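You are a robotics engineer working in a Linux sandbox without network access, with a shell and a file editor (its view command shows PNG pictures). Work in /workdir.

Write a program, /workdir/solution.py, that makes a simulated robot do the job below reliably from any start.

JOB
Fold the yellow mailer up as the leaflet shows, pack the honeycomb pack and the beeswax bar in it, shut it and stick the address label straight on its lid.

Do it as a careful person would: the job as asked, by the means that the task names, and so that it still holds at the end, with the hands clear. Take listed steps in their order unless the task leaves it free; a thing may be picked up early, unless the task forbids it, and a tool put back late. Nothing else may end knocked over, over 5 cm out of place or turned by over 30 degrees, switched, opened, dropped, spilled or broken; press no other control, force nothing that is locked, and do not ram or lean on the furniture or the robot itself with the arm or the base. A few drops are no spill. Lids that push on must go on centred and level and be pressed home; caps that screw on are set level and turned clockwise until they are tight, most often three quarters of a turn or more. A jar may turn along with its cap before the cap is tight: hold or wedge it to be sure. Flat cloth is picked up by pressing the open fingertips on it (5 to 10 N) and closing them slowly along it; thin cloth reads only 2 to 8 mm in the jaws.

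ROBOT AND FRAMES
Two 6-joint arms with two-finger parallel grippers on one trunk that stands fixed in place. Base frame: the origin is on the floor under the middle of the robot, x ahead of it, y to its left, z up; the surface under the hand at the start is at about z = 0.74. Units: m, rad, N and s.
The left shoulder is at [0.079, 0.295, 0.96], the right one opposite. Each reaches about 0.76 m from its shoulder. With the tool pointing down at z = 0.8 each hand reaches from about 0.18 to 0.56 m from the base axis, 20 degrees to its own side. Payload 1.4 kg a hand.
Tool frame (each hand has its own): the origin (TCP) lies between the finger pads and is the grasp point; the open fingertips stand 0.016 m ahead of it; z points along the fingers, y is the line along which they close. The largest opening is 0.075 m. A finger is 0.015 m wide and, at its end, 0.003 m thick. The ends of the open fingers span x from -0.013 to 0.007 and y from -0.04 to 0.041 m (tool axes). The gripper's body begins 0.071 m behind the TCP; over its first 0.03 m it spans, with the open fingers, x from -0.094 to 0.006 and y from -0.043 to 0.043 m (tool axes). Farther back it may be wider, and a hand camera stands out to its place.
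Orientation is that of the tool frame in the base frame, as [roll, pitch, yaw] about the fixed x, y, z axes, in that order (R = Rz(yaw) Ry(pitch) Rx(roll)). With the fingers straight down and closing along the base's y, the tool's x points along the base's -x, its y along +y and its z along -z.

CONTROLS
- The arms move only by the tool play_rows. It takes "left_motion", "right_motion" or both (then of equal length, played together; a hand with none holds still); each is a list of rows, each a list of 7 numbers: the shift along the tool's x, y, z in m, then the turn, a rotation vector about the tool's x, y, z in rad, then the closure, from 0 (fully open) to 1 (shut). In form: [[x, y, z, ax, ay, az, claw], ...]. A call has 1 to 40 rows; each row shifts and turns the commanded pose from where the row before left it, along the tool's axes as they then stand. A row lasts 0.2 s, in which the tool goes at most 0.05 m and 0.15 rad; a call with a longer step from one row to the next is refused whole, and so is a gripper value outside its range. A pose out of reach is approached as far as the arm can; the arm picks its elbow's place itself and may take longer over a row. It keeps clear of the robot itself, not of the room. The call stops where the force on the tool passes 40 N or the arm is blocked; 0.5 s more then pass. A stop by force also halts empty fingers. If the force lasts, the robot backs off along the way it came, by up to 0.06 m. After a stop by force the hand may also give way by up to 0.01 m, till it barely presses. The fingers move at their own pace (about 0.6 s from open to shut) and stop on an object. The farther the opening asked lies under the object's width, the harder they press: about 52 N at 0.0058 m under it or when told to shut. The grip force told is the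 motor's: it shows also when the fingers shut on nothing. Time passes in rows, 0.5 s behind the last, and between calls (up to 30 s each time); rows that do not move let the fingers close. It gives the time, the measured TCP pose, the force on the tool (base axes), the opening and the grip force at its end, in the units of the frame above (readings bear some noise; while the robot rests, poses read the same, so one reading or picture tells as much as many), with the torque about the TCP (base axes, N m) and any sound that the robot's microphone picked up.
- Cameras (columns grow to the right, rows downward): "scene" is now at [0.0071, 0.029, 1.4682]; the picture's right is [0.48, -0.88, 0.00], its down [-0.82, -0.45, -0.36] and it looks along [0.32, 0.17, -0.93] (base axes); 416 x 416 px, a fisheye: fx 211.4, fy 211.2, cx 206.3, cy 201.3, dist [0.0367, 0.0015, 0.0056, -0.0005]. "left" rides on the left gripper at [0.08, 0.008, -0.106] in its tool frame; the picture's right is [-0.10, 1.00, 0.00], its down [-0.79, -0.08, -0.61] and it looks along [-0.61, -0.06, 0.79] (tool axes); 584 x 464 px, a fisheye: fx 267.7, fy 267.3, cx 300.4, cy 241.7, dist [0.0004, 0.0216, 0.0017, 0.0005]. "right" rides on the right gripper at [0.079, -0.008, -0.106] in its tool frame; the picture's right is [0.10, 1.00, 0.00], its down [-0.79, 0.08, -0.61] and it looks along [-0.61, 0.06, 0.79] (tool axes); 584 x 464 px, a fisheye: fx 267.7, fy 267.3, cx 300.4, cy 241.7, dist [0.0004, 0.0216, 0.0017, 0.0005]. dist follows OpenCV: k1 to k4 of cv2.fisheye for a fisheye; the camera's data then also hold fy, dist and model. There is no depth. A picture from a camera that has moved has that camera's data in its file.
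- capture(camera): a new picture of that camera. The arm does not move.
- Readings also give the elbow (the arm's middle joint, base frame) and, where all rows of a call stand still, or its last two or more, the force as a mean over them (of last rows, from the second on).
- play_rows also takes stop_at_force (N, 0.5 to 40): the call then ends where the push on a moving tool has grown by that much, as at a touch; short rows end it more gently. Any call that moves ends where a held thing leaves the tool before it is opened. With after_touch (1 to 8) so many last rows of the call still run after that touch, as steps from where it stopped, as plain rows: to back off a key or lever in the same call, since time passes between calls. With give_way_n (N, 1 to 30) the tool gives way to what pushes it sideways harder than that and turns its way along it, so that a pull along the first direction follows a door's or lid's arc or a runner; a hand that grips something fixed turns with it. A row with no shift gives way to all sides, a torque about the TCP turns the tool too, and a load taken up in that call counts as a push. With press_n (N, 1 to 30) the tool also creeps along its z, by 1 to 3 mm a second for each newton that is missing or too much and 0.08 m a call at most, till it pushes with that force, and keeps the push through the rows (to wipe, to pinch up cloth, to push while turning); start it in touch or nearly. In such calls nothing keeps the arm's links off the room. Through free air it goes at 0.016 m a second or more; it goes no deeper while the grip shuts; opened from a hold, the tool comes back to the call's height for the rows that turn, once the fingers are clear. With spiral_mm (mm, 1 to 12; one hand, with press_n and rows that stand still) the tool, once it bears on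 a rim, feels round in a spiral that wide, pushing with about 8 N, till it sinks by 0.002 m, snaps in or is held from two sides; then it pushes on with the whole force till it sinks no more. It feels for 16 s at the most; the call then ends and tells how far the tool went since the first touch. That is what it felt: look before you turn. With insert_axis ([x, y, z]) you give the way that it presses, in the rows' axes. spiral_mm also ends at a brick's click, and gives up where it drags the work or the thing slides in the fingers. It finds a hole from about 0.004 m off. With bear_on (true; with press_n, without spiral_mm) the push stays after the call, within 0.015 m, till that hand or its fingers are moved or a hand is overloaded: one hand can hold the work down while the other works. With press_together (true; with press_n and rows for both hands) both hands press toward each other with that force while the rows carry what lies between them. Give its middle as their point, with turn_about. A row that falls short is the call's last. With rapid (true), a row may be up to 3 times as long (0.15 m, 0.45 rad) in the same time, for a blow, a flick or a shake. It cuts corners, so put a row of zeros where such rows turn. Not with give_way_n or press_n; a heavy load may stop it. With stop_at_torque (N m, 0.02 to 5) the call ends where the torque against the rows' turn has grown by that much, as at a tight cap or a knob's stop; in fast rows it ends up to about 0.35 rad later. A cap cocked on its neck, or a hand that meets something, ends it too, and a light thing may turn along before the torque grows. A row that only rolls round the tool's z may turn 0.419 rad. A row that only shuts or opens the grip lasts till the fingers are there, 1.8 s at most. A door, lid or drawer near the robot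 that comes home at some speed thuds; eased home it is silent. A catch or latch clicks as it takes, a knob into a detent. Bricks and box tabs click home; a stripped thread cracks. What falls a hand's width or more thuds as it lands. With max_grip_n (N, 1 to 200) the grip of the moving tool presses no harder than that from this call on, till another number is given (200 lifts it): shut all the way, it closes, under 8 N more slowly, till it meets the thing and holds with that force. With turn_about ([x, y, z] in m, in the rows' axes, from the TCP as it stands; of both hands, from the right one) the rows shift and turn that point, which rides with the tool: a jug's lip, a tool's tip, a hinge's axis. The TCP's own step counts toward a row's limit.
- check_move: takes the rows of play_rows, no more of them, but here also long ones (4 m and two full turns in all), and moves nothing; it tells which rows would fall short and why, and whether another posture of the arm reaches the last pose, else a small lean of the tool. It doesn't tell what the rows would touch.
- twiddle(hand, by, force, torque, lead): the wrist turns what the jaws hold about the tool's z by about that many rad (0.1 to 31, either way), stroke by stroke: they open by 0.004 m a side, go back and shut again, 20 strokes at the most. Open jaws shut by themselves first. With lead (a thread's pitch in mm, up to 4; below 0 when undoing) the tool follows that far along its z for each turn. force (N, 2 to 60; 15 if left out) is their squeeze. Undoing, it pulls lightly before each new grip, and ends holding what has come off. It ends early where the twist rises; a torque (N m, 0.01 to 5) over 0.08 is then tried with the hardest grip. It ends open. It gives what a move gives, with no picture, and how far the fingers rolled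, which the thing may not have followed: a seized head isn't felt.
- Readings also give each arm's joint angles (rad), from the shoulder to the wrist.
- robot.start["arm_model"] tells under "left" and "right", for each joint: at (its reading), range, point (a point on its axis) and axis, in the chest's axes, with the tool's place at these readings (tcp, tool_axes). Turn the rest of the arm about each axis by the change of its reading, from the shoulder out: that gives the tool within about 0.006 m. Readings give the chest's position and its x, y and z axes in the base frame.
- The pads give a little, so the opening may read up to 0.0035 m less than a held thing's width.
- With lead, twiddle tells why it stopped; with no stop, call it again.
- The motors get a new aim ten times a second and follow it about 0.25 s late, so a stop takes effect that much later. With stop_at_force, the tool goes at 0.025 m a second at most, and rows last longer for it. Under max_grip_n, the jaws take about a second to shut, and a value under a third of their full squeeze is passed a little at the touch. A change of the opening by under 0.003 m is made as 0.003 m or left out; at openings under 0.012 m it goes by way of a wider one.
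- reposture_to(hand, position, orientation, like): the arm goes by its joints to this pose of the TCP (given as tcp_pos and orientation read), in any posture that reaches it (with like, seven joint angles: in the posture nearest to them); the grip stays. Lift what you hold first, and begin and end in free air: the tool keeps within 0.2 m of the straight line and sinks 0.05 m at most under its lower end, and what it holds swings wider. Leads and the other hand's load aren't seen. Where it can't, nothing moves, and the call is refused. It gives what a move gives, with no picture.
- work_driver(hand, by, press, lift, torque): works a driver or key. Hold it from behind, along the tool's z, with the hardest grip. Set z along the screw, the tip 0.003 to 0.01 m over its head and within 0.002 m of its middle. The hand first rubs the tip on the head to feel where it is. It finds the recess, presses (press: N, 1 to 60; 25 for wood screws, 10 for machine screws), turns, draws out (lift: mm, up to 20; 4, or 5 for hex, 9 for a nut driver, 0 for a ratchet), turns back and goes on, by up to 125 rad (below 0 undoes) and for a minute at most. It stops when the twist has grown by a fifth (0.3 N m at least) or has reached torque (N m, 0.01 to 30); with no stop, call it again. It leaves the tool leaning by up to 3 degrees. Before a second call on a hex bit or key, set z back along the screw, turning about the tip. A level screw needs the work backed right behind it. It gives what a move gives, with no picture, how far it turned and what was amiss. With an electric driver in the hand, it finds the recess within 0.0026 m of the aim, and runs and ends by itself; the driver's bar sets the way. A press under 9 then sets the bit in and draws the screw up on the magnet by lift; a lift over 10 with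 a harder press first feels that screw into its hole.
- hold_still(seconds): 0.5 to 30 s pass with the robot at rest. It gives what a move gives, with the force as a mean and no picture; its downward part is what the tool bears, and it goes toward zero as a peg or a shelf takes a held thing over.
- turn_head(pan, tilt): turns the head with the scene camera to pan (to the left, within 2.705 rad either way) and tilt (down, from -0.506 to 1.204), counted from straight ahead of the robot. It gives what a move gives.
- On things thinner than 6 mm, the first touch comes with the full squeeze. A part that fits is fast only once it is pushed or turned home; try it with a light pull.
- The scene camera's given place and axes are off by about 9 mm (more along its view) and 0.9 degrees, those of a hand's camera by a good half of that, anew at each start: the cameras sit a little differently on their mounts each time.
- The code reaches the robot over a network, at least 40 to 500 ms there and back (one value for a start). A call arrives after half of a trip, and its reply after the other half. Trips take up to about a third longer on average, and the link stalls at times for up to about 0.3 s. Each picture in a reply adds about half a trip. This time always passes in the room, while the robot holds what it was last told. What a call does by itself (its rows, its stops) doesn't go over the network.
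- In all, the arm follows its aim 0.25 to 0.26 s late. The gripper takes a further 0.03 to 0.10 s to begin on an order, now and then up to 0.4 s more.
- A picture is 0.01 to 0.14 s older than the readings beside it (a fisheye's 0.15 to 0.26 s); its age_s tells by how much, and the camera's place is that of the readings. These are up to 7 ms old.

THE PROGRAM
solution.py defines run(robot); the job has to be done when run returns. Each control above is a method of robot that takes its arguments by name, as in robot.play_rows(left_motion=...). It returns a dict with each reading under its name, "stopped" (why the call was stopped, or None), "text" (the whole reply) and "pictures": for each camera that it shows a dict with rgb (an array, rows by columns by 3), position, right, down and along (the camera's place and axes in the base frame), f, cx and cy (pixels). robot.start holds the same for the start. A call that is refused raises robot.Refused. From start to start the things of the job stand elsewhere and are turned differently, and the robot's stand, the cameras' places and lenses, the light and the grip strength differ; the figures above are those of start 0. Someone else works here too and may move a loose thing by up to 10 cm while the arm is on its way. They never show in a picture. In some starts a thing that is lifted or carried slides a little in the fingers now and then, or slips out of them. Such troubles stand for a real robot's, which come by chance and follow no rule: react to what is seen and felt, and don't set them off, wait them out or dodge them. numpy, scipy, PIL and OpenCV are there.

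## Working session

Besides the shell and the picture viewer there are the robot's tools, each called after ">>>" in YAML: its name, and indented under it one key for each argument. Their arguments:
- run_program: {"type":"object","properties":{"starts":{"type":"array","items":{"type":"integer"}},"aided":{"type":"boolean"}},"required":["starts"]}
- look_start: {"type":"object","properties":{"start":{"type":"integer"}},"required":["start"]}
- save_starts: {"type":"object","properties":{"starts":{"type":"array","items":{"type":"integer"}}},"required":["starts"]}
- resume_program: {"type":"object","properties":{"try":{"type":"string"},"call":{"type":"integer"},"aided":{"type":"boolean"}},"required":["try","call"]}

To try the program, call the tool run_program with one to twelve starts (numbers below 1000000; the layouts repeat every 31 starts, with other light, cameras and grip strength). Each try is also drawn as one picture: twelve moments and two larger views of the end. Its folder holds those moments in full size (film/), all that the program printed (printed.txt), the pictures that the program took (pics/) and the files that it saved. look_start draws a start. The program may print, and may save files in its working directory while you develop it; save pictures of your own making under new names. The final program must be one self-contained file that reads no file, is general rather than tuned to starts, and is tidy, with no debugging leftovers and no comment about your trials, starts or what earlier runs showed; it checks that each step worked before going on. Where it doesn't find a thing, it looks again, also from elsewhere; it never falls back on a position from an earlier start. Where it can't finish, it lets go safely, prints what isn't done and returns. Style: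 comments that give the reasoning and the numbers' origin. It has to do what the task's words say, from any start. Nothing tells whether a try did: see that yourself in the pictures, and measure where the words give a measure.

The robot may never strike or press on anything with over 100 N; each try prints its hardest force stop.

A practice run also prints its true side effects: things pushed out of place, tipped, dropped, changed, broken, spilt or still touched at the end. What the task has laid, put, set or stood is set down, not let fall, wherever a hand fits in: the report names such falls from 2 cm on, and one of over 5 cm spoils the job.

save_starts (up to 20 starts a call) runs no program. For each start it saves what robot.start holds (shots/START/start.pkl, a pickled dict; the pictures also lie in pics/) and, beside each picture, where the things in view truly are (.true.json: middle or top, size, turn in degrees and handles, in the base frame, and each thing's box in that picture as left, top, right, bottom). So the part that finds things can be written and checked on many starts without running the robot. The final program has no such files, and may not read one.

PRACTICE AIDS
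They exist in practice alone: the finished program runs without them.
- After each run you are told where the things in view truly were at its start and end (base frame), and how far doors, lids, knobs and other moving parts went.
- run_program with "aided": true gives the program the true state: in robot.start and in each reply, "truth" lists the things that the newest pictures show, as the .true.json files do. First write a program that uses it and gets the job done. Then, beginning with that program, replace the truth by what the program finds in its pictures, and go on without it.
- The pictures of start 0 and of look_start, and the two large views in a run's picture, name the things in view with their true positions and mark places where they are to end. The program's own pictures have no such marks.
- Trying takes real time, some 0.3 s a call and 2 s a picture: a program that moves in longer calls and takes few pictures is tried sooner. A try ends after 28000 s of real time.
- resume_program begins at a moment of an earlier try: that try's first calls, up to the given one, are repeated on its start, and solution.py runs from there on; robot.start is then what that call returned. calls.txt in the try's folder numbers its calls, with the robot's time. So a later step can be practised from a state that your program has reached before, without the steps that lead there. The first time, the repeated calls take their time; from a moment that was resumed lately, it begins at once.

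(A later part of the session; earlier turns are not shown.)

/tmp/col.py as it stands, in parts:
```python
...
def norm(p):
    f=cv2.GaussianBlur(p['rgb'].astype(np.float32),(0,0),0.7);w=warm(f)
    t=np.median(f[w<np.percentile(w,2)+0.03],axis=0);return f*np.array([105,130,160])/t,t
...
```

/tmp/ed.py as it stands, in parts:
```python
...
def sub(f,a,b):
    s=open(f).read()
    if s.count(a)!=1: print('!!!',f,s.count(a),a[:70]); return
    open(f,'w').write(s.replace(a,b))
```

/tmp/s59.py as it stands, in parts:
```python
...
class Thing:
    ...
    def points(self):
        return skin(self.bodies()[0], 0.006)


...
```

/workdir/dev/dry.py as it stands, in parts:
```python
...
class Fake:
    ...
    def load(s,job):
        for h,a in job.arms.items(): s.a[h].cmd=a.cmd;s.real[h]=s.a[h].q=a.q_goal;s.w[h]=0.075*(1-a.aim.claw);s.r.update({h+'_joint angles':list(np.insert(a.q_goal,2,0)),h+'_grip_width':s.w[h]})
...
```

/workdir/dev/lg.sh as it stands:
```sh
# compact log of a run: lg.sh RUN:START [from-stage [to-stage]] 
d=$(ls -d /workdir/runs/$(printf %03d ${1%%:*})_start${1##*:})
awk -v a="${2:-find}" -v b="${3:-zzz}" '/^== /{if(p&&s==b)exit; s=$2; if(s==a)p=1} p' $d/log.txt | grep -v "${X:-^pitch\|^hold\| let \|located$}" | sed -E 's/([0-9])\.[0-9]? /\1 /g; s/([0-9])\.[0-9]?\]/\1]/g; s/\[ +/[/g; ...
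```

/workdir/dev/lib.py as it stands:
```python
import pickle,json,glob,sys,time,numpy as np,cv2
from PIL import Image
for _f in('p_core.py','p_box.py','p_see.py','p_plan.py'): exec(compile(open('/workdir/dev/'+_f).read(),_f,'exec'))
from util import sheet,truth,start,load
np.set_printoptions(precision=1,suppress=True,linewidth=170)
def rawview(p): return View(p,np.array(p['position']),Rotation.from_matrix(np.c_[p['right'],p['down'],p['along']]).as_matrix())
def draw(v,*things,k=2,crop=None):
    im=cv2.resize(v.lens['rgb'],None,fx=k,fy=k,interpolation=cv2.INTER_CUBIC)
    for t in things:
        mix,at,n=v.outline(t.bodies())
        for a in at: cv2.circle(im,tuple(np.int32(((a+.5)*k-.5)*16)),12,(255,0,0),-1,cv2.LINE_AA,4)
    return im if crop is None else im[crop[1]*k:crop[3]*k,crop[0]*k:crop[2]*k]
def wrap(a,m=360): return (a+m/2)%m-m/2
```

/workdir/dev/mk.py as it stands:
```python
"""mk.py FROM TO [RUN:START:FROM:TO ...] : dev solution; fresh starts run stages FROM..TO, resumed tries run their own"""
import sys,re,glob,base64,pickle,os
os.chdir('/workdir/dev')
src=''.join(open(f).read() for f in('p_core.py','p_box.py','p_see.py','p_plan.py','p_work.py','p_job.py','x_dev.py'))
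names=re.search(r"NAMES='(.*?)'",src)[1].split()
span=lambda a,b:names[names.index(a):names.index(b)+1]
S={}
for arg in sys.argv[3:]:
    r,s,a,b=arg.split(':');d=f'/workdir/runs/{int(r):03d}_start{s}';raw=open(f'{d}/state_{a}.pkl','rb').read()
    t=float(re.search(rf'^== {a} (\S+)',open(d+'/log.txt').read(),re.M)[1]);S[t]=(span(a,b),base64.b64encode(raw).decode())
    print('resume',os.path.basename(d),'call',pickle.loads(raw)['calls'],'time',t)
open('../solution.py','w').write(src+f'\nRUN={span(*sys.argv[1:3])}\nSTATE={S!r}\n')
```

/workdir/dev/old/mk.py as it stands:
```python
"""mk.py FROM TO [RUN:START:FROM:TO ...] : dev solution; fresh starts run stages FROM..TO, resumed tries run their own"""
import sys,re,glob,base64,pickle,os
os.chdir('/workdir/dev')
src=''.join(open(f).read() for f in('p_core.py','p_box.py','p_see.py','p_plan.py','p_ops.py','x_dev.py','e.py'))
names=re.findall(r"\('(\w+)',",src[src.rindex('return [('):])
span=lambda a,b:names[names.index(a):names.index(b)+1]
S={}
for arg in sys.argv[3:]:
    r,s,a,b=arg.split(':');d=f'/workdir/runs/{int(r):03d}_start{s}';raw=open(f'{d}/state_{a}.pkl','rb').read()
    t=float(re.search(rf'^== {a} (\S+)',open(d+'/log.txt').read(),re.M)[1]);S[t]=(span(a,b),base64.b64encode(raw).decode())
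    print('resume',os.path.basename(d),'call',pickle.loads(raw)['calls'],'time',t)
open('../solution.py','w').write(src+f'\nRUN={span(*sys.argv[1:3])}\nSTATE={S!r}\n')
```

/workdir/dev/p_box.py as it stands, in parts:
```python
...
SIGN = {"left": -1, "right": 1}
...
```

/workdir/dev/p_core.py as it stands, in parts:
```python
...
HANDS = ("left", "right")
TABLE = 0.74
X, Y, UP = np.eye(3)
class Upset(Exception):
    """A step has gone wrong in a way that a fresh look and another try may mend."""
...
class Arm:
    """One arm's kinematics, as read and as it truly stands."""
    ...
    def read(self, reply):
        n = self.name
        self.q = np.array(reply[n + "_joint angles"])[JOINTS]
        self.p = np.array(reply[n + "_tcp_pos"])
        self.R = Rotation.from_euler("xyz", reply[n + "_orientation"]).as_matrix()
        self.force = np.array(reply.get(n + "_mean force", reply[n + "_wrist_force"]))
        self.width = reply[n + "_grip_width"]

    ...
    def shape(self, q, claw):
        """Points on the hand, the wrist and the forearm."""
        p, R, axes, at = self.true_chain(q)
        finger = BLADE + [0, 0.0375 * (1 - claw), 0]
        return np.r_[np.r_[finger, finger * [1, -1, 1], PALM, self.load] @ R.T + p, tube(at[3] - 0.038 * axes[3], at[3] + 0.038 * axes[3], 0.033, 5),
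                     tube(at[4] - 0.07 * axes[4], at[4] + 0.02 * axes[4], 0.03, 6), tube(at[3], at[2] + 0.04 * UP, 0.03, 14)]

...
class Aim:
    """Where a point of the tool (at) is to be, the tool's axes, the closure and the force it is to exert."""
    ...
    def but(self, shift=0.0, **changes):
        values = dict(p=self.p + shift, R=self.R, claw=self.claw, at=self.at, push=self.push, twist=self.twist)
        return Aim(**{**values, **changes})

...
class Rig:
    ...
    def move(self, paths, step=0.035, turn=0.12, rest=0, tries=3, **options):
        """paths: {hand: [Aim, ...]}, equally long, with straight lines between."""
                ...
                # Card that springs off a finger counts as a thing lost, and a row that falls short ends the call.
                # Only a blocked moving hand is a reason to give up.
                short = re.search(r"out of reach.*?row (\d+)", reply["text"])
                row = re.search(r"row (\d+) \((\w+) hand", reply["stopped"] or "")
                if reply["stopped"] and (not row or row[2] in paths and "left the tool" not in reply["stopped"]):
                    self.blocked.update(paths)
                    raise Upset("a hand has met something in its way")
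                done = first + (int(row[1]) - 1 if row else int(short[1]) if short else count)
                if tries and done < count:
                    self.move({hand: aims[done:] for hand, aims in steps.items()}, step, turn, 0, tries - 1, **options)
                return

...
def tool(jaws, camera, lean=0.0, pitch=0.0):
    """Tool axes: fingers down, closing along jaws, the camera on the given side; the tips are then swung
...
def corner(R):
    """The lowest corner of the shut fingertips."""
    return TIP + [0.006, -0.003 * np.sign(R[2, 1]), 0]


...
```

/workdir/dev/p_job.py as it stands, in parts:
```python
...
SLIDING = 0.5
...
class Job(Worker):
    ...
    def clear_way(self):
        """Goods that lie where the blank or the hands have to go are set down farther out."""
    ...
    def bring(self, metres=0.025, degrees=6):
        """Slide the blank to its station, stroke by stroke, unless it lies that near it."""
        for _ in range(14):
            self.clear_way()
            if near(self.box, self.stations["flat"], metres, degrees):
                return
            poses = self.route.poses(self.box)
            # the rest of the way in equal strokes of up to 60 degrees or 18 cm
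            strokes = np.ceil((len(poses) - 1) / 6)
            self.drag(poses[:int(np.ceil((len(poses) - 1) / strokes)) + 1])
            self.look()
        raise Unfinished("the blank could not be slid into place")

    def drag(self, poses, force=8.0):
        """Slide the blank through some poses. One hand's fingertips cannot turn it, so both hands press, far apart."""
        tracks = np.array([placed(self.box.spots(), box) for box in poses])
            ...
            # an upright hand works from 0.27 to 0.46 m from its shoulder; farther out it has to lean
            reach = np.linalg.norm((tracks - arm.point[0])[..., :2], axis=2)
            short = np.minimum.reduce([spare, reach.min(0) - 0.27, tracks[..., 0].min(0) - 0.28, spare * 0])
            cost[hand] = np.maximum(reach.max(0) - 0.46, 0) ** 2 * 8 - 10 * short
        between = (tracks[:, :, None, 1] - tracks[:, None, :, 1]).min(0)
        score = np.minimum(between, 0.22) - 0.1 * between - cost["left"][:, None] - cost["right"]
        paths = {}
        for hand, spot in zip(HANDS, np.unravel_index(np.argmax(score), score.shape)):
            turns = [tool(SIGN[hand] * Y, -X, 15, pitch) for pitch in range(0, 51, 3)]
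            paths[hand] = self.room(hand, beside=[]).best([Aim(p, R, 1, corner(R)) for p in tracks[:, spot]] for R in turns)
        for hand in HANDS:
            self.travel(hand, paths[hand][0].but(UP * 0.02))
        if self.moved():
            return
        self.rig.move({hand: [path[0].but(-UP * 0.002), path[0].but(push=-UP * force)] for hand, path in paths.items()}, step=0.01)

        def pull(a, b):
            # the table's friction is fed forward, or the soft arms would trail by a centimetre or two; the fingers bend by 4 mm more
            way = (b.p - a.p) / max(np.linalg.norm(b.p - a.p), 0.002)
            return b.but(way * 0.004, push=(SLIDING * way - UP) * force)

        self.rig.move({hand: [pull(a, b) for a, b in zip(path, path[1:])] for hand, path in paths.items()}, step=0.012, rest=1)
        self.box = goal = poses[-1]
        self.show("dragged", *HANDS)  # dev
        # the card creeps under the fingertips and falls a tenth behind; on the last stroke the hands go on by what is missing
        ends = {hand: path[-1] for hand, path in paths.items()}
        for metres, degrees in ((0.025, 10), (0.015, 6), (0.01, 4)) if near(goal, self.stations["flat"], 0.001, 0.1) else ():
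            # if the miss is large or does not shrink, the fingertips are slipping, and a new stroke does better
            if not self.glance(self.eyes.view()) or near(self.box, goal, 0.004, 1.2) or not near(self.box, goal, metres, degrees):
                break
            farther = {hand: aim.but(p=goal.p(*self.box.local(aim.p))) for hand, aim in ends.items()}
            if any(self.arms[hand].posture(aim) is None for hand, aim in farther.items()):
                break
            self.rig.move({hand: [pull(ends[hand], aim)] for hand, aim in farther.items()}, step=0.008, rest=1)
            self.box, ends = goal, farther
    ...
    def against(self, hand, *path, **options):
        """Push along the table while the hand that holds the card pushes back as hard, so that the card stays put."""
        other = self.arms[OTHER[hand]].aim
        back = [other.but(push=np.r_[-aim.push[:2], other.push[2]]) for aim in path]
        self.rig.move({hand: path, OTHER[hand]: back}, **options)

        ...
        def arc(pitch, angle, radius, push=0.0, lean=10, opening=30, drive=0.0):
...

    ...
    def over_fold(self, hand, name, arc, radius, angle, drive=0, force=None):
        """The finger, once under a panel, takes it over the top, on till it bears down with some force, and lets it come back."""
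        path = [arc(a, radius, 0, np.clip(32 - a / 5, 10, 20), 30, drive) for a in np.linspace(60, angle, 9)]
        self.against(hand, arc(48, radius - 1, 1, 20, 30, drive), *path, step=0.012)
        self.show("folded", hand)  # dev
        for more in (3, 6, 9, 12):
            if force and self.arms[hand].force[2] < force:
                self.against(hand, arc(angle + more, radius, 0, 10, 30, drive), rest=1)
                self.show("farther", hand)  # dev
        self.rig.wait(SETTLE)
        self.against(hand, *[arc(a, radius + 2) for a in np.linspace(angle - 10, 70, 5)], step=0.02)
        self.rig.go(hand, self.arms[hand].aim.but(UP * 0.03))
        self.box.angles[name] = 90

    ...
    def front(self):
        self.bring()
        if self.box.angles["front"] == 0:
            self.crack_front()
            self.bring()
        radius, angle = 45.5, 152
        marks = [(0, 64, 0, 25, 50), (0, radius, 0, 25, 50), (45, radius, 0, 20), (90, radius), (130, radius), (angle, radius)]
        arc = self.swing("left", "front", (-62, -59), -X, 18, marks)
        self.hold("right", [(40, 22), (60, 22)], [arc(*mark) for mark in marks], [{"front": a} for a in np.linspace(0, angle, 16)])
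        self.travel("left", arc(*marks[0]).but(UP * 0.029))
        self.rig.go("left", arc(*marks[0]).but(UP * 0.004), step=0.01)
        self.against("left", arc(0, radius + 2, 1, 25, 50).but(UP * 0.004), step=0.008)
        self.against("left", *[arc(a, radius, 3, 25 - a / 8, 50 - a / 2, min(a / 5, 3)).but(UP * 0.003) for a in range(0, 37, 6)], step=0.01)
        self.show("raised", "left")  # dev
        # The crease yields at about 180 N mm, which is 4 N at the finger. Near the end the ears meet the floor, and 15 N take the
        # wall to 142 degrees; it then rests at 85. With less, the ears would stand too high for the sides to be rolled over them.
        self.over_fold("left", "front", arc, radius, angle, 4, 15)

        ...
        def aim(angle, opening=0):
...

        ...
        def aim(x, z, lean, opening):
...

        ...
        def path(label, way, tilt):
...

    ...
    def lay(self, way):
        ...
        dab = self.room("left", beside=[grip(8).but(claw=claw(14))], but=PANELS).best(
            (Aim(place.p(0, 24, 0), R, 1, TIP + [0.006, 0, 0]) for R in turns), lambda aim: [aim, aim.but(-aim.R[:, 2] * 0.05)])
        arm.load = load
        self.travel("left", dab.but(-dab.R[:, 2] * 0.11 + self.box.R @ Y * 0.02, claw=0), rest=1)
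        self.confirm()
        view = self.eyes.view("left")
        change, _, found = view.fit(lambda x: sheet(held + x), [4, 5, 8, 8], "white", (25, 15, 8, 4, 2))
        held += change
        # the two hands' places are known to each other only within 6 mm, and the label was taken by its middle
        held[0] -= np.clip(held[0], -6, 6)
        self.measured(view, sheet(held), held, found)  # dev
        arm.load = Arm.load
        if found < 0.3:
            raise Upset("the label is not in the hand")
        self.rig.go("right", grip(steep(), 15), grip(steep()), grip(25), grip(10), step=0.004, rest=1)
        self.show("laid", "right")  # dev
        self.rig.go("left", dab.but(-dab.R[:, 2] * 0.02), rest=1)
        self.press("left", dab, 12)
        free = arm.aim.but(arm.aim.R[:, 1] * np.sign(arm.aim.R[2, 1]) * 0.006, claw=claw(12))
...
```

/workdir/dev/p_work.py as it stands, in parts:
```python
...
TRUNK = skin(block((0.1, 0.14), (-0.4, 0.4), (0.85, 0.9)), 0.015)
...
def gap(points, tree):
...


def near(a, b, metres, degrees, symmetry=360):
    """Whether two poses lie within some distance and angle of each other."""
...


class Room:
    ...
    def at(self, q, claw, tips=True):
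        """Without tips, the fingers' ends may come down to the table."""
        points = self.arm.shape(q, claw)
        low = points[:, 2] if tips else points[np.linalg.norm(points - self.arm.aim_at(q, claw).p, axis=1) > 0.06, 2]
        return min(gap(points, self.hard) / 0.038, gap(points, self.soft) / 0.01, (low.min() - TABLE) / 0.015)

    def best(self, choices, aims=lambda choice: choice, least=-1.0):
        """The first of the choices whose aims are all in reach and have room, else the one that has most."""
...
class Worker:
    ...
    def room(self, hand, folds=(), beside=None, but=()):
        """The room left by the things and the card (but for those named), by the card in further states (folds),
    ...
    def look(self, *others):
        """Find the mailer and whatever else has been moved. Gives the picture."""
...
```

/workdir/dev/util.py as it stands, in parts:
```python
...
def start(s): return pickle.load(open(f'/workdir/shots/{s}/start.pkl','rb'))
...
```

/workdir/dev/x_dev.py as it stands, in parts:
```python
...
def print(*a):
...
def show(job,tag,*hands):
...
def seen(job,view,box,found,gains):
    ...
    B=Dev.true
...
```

```bash
cd /workdir/dev; cat > t_gap2.py <<'EOF'
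from lib import *
import pickle,sys,collections
exec(open('p_work.py').read())
T=cKDTree(TRUNK)
for d in sorted(glob.glob('../runs/06[0123]_start*')):
    s=int(d.split('start')[1]); rec=pickle.load(open(d+'/rec.pkl','rb'))
    st=pickle.load(open(f'../shots/{s%31}/start.pkl','rb'))
    arms={h:Arm(h,st) for h in HANDS}; seen=set()
    for i,r in enumerate(rec['rec']):
        for h in HANDS:
            P=arms[h].shape(r['q'][h],1-r['w'][h]/0.075); P=P[(P[:,0]<0.18)&(P[:,2]<1.0)]
            if not len(P): continue
            g=T.query(P)[0]; j=g.argmin()
            if g[j]<0.034 and (r['tag'],h) not in seen: seen.add((r['tag'],h)); print(d[-11:],i,r['tag'],h,round(g[j]*1000),np.round(P[j]*1000),np.round(np.degrees(r['q'][h])))
EOF
python3 t_gap2.py
```

```text
060_start10 406 label right 20 [157. 107. 911.] [ 74.  43.  96.  21. 137. -23.]
/060_start7 238 pack left 26 [165. 386. 849.] [-25.   1. 156. -13.  76. -20.]
/060_start7 340 label right 28 [160. 102. 920.] [ 72.  43.  98.  17. 137. -28.]
/060_start8 414 label right 21 [158. 100. 911.] [ 74.  42.  98.  21. 139. -26.]
/061_start1 351 label right 30 [156.  96. 924.] [ 72.  42.  98.  23. 136. -25.]
061_start22 360 label right 28 [161.  99. 918.] [ 73.  40. 100.  18. 138. -24.]
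061_start25 56 bring left 33 [173. 176. 871.] [ 27.  29. 128.  24.  72.  26.]
061_start25 249 rr left 32 [171. 191. 903.] [ 22.   3. 142.  13.  98.  17.]
061_start25 388 label right 23 [156. 127. 914.] [ 75.  46.  89.  25. 136. -24.]
061_start27 374 label right 31 [159.  99. 924.] [ 72.  43.  96.  26. 139. -23.]
062_start12 371 label right 34 [159.  85. 928.] [ 71.  40. 101.  20. 135. -26.]
062_start13 96 front left 34 [173.   4. 900.] [ 59.  11. 145.  -7.  99. -39.]
062_start15 55 bring left 32 [172.  59. 874.] [ 44.  36. 114.  23.  79.  46.]
062_start30 379 label right 20 [150. 100. 918.] [ 75.  41. 100.  18. 136. -24.]
/062_start5 386 label right 32 [158.  86. 927.] [ 71.  40. 102.  17. 134. -24.]
063_start15 291 pack left 20 [158. 325. 869.] [ -5.  -7. 158.  -6.  90.  -1.]
063_start20 64 bring right 32 [159. -32. 841.] [ 49.  18. 140. -13. 111.  49.]
063_start20 322 pack left 33 [173. 398. 852.] [-27.   1. 155. -14.  75. -18.]
063_start29 117 front left 31 [171. 107. 901.] [ 52.  18. 155. -38.  88. -40.]
```

View /workdir/runs/063_start20/film.png

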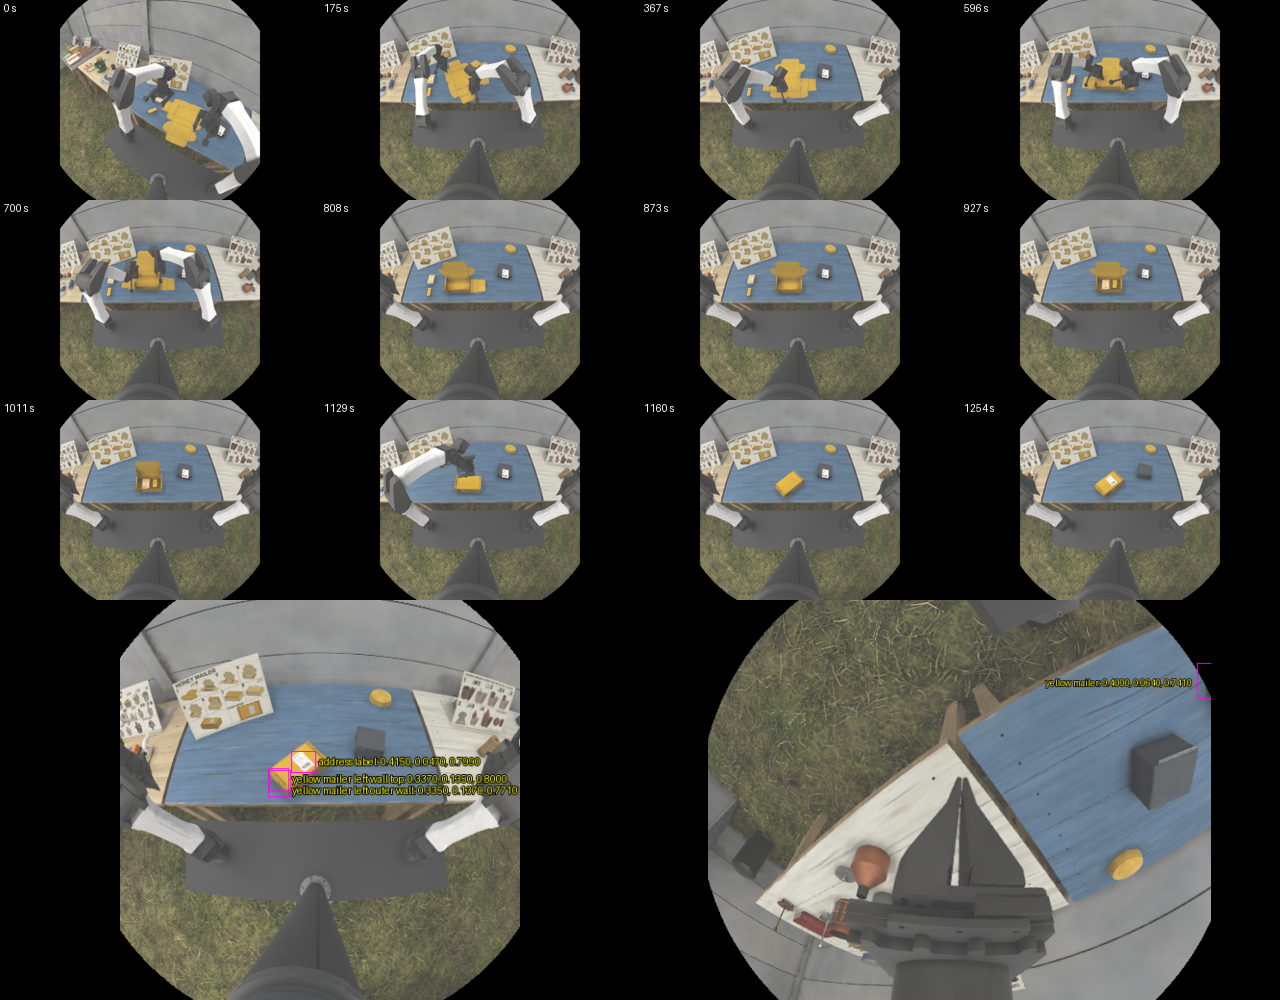

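```bash
cd /workdir/dev; for r in 60 61 62 63; do for d in ../runs/0${r}_start*; do s=${d##*start}; echo "$r:$s $(W=200 ./lg.sh $r:$s front front | grep -E "folded|farther|done" | sed -E 's/l:\[[^]]*\] //; s/ w3[0-9] g[0-9]*//; s/^[0-9]+ //; s/M\([^)]*\)//' | tr '\n' '|')"; done; done | cut -c1-330
```

```text
60:10 folded lag[-0 -1 5] F[-1 -5 16] front=143 Lfe=-15 Rfe=-15|done front=86 Lfe=-12 Rfe=-12|
60:19 folded lag[-1 -3 2] F[-2 -5 16] w29 g2 front=142 Lfe=-13 Rfe=-13 Ro=0|done front=86|
60:2 folded lag[-1 -0 4] F[-3 -7 15]  front=142 Lfe=-12 Rfe=-12|done front=85 Lfe=-9 Rfe=-9|
60:27 folded lag[0 1 4] F[-0 -4 16]  front=142 Lfe=-12 Rfe=-12|done front=85 Lfe=-10 Rfe=-10|
60:3 folded lag[0 -0 4] F[-1 -6 15]  front=141 Lfe=-11 Rfe=-11|done front=85 Lfe=-9 Rfe=-9|
60:7 folded lag[-0 1 3] F[-1 -5 12]  front=139 Lfe=-7 Rfe=-7|done front=83 Lfe=-1 Rfe=-1|
60:8 folded lag[0 0 4] F[-2 -5 18]  front=143 Lfe=-16 Rfe=-16|done front=86 Lfe=-13 Rfe=-13|
61:1 folded lag[1 -1 4] F[-3 -5 15]  front=141 Lfe=-11 Rfe=-11 Ro=0|done  front=85 Lfe=-9 Rfe=-9|
61:11 folded lag[-1 -3 3] F[-4 -5 15]  front=141 Lfe=-11 Rfe=-11|done front=85 Lfe=-9 Rfe=-9|
61:16 folded lag[-1 2 3] F[-2 -6 14]  front=141 Lfe=-10 Rfe=-10|done front=84 Lfe=-7 Rfe=-7|
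61:2 folded lag[-0 -0 4] F[-1 -5 13] front=141 Lfe=-12 Rfe=-12|done front=85 Lfe=-9 Rfe=-9|
61:22 folded lag[-0 0 4] F[-3 -6 15]  front=141 Lfe=-10 Rfe=-10|done  front=84 Lfe=-6 Rfe=-6|
61:25 folded lag[-0 -2 4] F[-1 -4 17] front=142 Lfe=-13 Lo=0 Rfe=-13|done front=86 Lfe=-11 Rfe=-11|
61:27 folded lag[5 -0 4] F[-0 -5 14]  front=142 Lfe=-14 Rfe=-14|done front=85 Lfe=-10 Rfe=-10|
61:30 folded lag[-0 -1 2] F[-5 -5 16]  front=142 Lfe=-13 Rfe=-13 Ro=0|done  front=85 Lfe=-10 Rfe=-10|
62:0 folded lag[-0 2 5] F[-3 -5 14]  front=141 Lfe=-11 Rfe=-11|done front=85 Lfe=-9 Rfe=-9|
62:11 folded lag[-2 -2 4] F[-3 -5 12]  front=139 Lfe=-7 Rfe=-7|done front=83 Lfe=-1 Rfe=-1|
62:12 folded lag[3 -1 3] F[-0 -6 15] w29 g1 front=142 Lfe=-12 Rfe=-12|done front=85 Lfe=-9 Rfe=-9|
62:13 folded lag[-1 -0 4] F[-3 -6 14]  front=142 Lfe=-12 Lo=0 Rfe=-12|done front=85 Lfe=-10 Rfe=-10|
62:14 folded lag[0 0 4] F[-1 -4 13]  front=141 Lfe=-11 Rfe=-11|done front=84 Lfe=-7 Rfe=-7|
62:15 folded lag[-1 -1 4] F[-0 -3 9]  front=137 Lfe=-4 Rfe=-4|done front=81 Lfe=-1 Rfe=-1|
62:2 folded lag[-1 2 4] F[-2 -4 13]  front=140 Lfe=-8 Rfe=-8 Ro=0|done front=83 Lfe=-1 Rfe=-1|
62:30 folded lag[-0 3 4] F[-3 -4 12]  front=140 Lfe=-8 Rfe=-8|done front=83 Lfe=-1 Rfe=-1|
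62:4 folded lag[-2 -0 3] F[-4 -6 14]  front=142 Lfe=-12 Rfe=-12|done front=86|
62:5 folded lag[-0 -1 1] F[-1 -5 10]  front=137 Lfe=-4 Rfe=-4 Ro=0|done front=82 Lfe=-1 Rfe=-1|
62:6 
62:9 folded lag[0 1 5] F[-2 -4 11]  front=139 Lfe=-8 Rfe=-8|done front=83 Lfe=-1 Rfe=-1|
63:15 folded lag[-1 -0 3] F[-2 -5 14]  front=141 Lfe=-10 Rfe=-10|farther lag[-0 -0 3] F[-2 -5 12]  front=145 Lfe=-22 Rfe=-22|farther lag[-0 -0 4] F[-2 -4 13]  front=147 Lfe=-28 Rfe=-28|farther lag[-0 -0 5] F[-0 -2 15]  front=149 Lfe=-34 Rfe=-34|done front=90 Lfe=-25 Rfe=-25|
63:17 folded lag[-1 -1 3] F[-3 -6 14] w29 g1 front=141 Lfe=-11 Rfe=-11 Ro=0|farther lag[-1 -0 3] F[-2 -6 12] front=145 Lfe=-22 Rfe=-22|farther lag[-1 -0 3] F[-0 -2 14] front=147 Lfe=-28 Rfe=-28|farther lag[-1 -1 4] F[-0 -3 15] front=149 Lfe=-36 Rfe=-36|done  front=91 Lfe=-26 Rfe=-26|
63:18 folded lag[-0 -1 3] F[-4 -5 16]  front=142 Lfe=-12 Rfe=-12|done  front=85 Lfe=-10 Rfe=-10|
63:20 folded lag[-0 4 5] F[-1 -6 12]  front=141 Lfe=-11 Rfe=-11|farther lag[-0 4 5] F[-1 -3 13]  front=145 Lfe=-22 Rfe=-22|farther lag[-0 4 4] F[-1 -5 15]  front=148 Lfe=-30 Rfe=-30|done front=88 Lfe=-18 Rfe=-18|
63:21 
63:23 
63:24 folded lag[-1 0 2] F[-2 -7 15]  front=141 Lfe=-10 Rfe=-10|done front=84 Lfe=-8 Rfe=-8|
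63:26 folded lag[-1 -0 3] F[-1 -4 14] front=143 Lfe=-16 Rfe=-16|farther lag[-1 -0 3] F[-0 -3 14] front=146 Lfe=-25 Rfe=-25|farther lag[-1 -0 3] F[-2 -4 16] front=149 Lfe=-33 Rfe=-33|done front=90 Lfe=-24 Rfe=-24|
63:28 folded lag[1 -0 3] F[-1 -5 15]  front=141 Lfe=-12 Rfe=-12|done  front=85 Lfe=-9 Rfe=-9|
63:29 folded lag[-0 -4 1] F[-2 -6 9]  front=137 Lfe=-4 Lo=0 Rfe=-4|farther lag[-0 -4 2] F[-3 -7 9]  front=139 Lfe=-9 Rfe=-9|farther lag[-0 -5 3] F[-2 -2 12]  front=141 Lfe=-13 Rfe=-13|farther lag[-0 -5 3] F[-4 -4 15]  front=144 Lfe=-19 Rfe=-19|done front=86 Lfe=-10 Rfe=-10|
63:4 folded lag[0 0 3] F[-6 -8 17] w29 g1  front=142 Lfe=-12 Rfe=-12|done front=85 Lfe=-10 Rfe=-10|
63:6 folded lag[-2 -1 4] F[-2 -6 14]  front=141 Lfe=-12 Lo=0 Rfe=-12|farther lag[-2 -0 4] F[-3 -4 12]  front=145 Lfe=-22 Rfe=-22|farther lag[-2 -0 5] F[-0 -2 13]  front=147 Lfe=-28 Rfe=-28|farther lag[-2 -1 5] F[-3 -4 15]  front=149 Lfe=-35 Rfe=-35|done front=90 Lfe=-26 Rfe=-26|
```

```bash
cd /workdir/dev; mkdir -p old/63; cp p_*.py x_dev.py old/63/; cat /tmp/ed.py; cat > /tmp/e64.py <<'EOF'
import sys; sys.path.insert(0,'/tmp')
from ed import sub
sub('p_job.py','''        """Slide the blank to its station, stroke by stroke, unless it lies that near it."""
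        for _ in range(14):
            self.clear_way()
            if near(self.box, self.stations["flat"], metres, degrees):
                return
            poses = self.route.poses(self.box)
            # the rest of the way in equal strokes of up to 60 degrees or 18 cm
            strokes = np.ceil((len(poses) - 1) / 6)
            self.drag(poses[:int(np.ceil((len(poses) - 1) / strokes)) + 1])
            self.look()
''','''        """Slide the blank to its station, stroke by stroke, unless it lies that near it."""
        for _ in range(14):
            self.clear_way()
            if near(self.box, self.stations["flat"], metres, degrees):
                return
            poses = self.route.poses(self.box)
            # the rest of the way in equal strokes of up to 60 degrees or 18 cm
            strokes = np.ceil((len(poses) - 1) / 6)
            self.drag(poses[:int(np.ceil((len(poses) - 1) / strokes)) + 1])
            self.look()
            # a close hit leaves the most room, but is not worth more than a few strokes
            if len(poses) == 2:
                metres, degrees = min(metres * 1.5, 0.025), min(degrees * 1.5, 6)
''')
sub('p_job.py','''            turns = [tool(SIGN[hand] * Y, -X, 15, pitch) for pitch in range(0, 51, 3)]
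            paths[hand] = self.room(hand, beside=[]).best([Aim(p, R, 1, corner(R)) for p in tracks[:, spot]] for R in turns)
''','''            room, turns = self.room(hand, beside=[]), [tool(SIGN[hand] * Y, -X, 15, pitch) for pitch in range(0, 51, 3)]
            paths[hand] = [room.best((Aim(p, R, 1, corner(R)) for R in turns), lambda aim: [aim, aim.but(UP * 0.02)]) for p in tracks[:, spot]]
''')
sub('p_job.py','''            # the table's friction is fed forward, or the soft arms would trail by a centimetre or two; the fingers bend by 4 mm more
            way = (b.p - a.p) / max(np.linalg.norm(b.p - a.p), 0.002)
            return b.but(way * 0.004, push=(SLIDING * way - UP) * force)
''','''            # The soft arms would trail by a centimetre or two, so friction is fed forward. Not all of it, though:
            # to fall short is mended by going on, while to overshoot would start a swing to and fro.
            way = (b.p - a.p) / max(np.linalg.norm(b.p - a.p), 0.002)
            return b.but(push=(0.7 * SLIDING * way - UP) * force)
''')
sub('p_job.py','''        for metres, degrees in ((0.025, 10), (0.015, 6), (0.01, 4)) if''','''        for metres, degrees in ((0.03, 12), (0.018, 7), (0.012, 5)) if''')
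sub('p_job.py','''        """The finger, once under a panel, takes it over the top, on till it bears down with some force, and lets it come back."""''',
'''        """The finger, once under a panel, takes it over the top and lets it come back. If it is to bear down with some
        force at the end, each newton that is missing there stands for 1.2 degrees that are missing."""''')
sub('p_job.py','''        for more in (3, 6, 9, 12):
            if force and self.arms[hand].force[2] < force:
                self.against(hand, arc(angle + more, radius, 0, 10, 30, drive), rest=1)
                self.show("farther", hand)  # dev
''','''        if force and self.arms[hand].force[2] < force:
            self.against(hand, arc(angle + min(1.2 * (force - self.arms[hand].force[2]), 9), radius, 0, 10, 30, drive), rest=1)
            self.show("farther", hand)  # dev
''')
sub('p_job.py','''Near the end the ears meet the floor, and 15 N take the
        # wall to 142 degrees''','''Near the end the ears meet the floor, and 16 N take the
        # wall to 142 degrees''')
sub('p_job.py','''self.over_fold("left", "front", arc, radius, angle, 4, 15)''','''self.over_fold("left", "front", arc, radius, angle, 4, 16)''')
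sub('p_work.py','''        return min(gap(points, self.hard) / 0.038, gap(points, self.soft) / 0.01, (low.min() - TABLE) / 0.015)
''','''        # the robot itself keeps its hands 20 mm off its trunk's edge, and stops short of an aim that lies nearer
        ahead = points[points[:, 2] < 0.89, 0].min(initial=1) - 0.163
        return min(gap(points, self.hard) / 0.038, gap(points, self.soft) / 0.01, (low.min() - TABLE) / 0.015, ahead / 0.012)
''')
sub('p_core.py','''                if tries and done < count:
                    self.move(''','''                if done < count and not tries:
                    raise Upset("a hand does not get there")
                if done < count:
                    self.move(''')
EOF
python3 /tmp/e64.py; grep -n "tries" p_core.py; cat dry3.py
```

```text
import sys
def sub(f,a,b):
    s=open(f).read()
    if s.count(a)!=1: print('!!!',f,s.count(a),a[:70]); return
    open(f,'w').write(s.replace(a,b))
267:    def move(self, paths, step=0.035, turn=0.12, rest=0, tries=3, **options):
288:                if resting and tries:
289:                    self.move(resting, tries=0)
298:                if done < count and not tries:
301:                    self.move({hand: aims[done:] for hand, aims in steps.items()}, step, turn, 0, tries - 1, **options)
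"""dry3.py RUN:START [TO]: whole job kinematically, from the survey view of a run; looks are stubbed"""
from stubs import *
S=loadsol();r,st=sys.argv[1].split(':');d=f'/workdir/runs/{int(r):03d}_start{st}';f=fake(S,st)
P=pickle.load(open(d+'/plan.pkl','rb'));view=S.View(P['lens'],P['p'],P['R']);view.source=('scene',None,None)
job=S.Job(S.Spy(f));S.Dev.job=job;S.Eyes.view=lambda s,*a:view;S.Job.calibrate=lambda s,n:None;job.survey();stub(S,f)
for name,(_,g) in list(zip(S.NAMES,job.steps()))[1:]:
    job.tag=name;S.print('==',name);g()
    if sys.argv[2:]==[name]: break
finish(S,job,f)
```

```bash
cd /workdir/dev; python3 mk.py find label; cat stubs.py | head -50; (python3 dry3.py 63:20 bring 2>&1 | tail -15) & (python3 dry3.py 63:15 pack 2>&1 | tail -25); wait
```

```text
import sys,os,pickle,time,io,zlib,numpy as np
sys.path.insert(0,'/workdir/dev')
from dry import *
from scipy.spatial import cKDTree
def fake(S,st):
    f=Fake(S,pickle.load(open(f'/workdir/shots/{int(st)%31}/start.pkl','rb')))
    f.r.update(left_finger_force=0,right_finger_force=0);pr=f.play_rows;f.held=0
    def play(**k):
        o=pr(**k);o['heard']='click, click' if k.get('max_grip_n')==7 else None
        for h in S.HANDS:
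            a=f.a[h]
            if o[h+'_grip_width']<1e-4 and hasattr(a,'last') and abs(a.last.p[1])<0.5 : o[h+'_grip_width']=f.held if h=='left' and f.held else 0.002*f.pinched[h]
        return o
    f.play_rows=play;f.pinched=dict(left=0,right=0);return f
class V:
    source=('scene',)
    def fit(s,make,spread,*a): make(np.zeros(len(spread))); return np.zeros(len(spread)),None,1.0
    def misses(s,t): return 0
    def agreement(s,box): return box.angles['lid']
def stub(S,f):
    S.Eyes.view=lambda s,*a:V();S.Job.calibrate=lambda s,n:None
    S.Job.locate=lambda s,view,box,*a,**k:(box,1.0);S.Job.spot=lambda s,v,n,r:s.things[n].at(s.things[n].x,s.things[n].y,s.things[n].yaw)
    def wrapm(name,before=None,after=None):
        g=getattr(S.Job,name)
        def w(s,*a,**k):
            if before: before(*a)
            o=g(s,*a,**k)
            if after: after(*a)
            return o
        setattr(S.Job,name,w)
    wrapm('take',lambda n,goal,o:setattr(f,'held',goal.size[1]/1000-0.002));wrapm('shift',None,lambda *a:setattr(f,'held',0))
    wrapm('roll',lambda h,*a:f.pinched.update({h:4}),lambda h,*a:f.pinched.update({h:0}))
    wrapm('pinch',lambda h,*a:f.pinched.update({h:1}));wrapm('let_go',lambda h,*a:f.pinched.update({h:0}))
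def finish(S,job,f):
    print('time',round(f.t),'calls',f.n)
    pickle.dump(dict(rec=S.Dev.rec,err={h:a.err for h,a in job.arms.items()}),open('rec.pkl','wb'))
    worst={}
    for r in S.Dev.rec:
        P=[job.arms[h].shape(r['q'][h],1-r['w'][h]/0.075) for h in S.HANDS]
        d=min(cKDTree(P[0]).query(P[1],distance_upper_bound=.1)[0].min(),.1);t=min(cKDTree(S.TRUNK).query(np.vstack(P),distance_upper_bound=.1)[0].min(),.1)
        worst[r['tag']]=np.minimum(worst.get(r['tag'],1),[d,t])
    print('hands/trunk',' '.join(f'{k}:{v[0]*1000:.0f}/{v[1]*1000:.0f}' for k,v in worst.items()))
    print(os.popen('grep "^==\\|reach\\|tight\\|stations\\|RETRY" log.txt | cut -c1-110 | sed "s/np.float64//g"').read().replace('\n','; '))
time 110 calls 41
hands/trunk :100/100 bring:100/60
stations [((0.4), (0.07)), ((0.385), (0.165)), ((0.39), np.f; == bring; == front; 
time 627 calls 241
hands/trunk :100/100 bring:100/87 rbe:49/100 front:37/41 lfe:43/100 lbe:58/100 rfe:37/100 lr:51/81 rr:45/57 pack:100/47
stations [((0.4), (0.07)), ((0.385), (0.165)), ((0.39), np.f; == bring; == front; == lfe; == lbe; == rfe; tight left 0.76; == lr; == rr; == pack; tight left 0.78; tight left 0.72; 
```

```bash
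cd /workdir/dev; cat > /tmp/e65.py <<'EOF'
import sys; sys.path.insert(0,'/tmp')
from ed import sub
sub('p_job.py','''        # the two hands' places are known to each other only within 6 mm, and the label was taken by its middle
        held[0] -= np.clip(held[0], -6, 6)
''','''        # The label was taken straight and by its middle, and the hands are known to each other only within 6 mm
        # and 3 degrees. So only what goes beyond that counts as a slide in the fingers.
        held[[0, 2]] -= np.clip(held[[0, 2]], [-6, -3], [6, 3])
''')
EOF
python3 /tmp/e65.py; python3 mk.py find label; python3 -c "import ast;ast.parse(open('/workdir/solution.py').read())"
```

```text
(no output)
```

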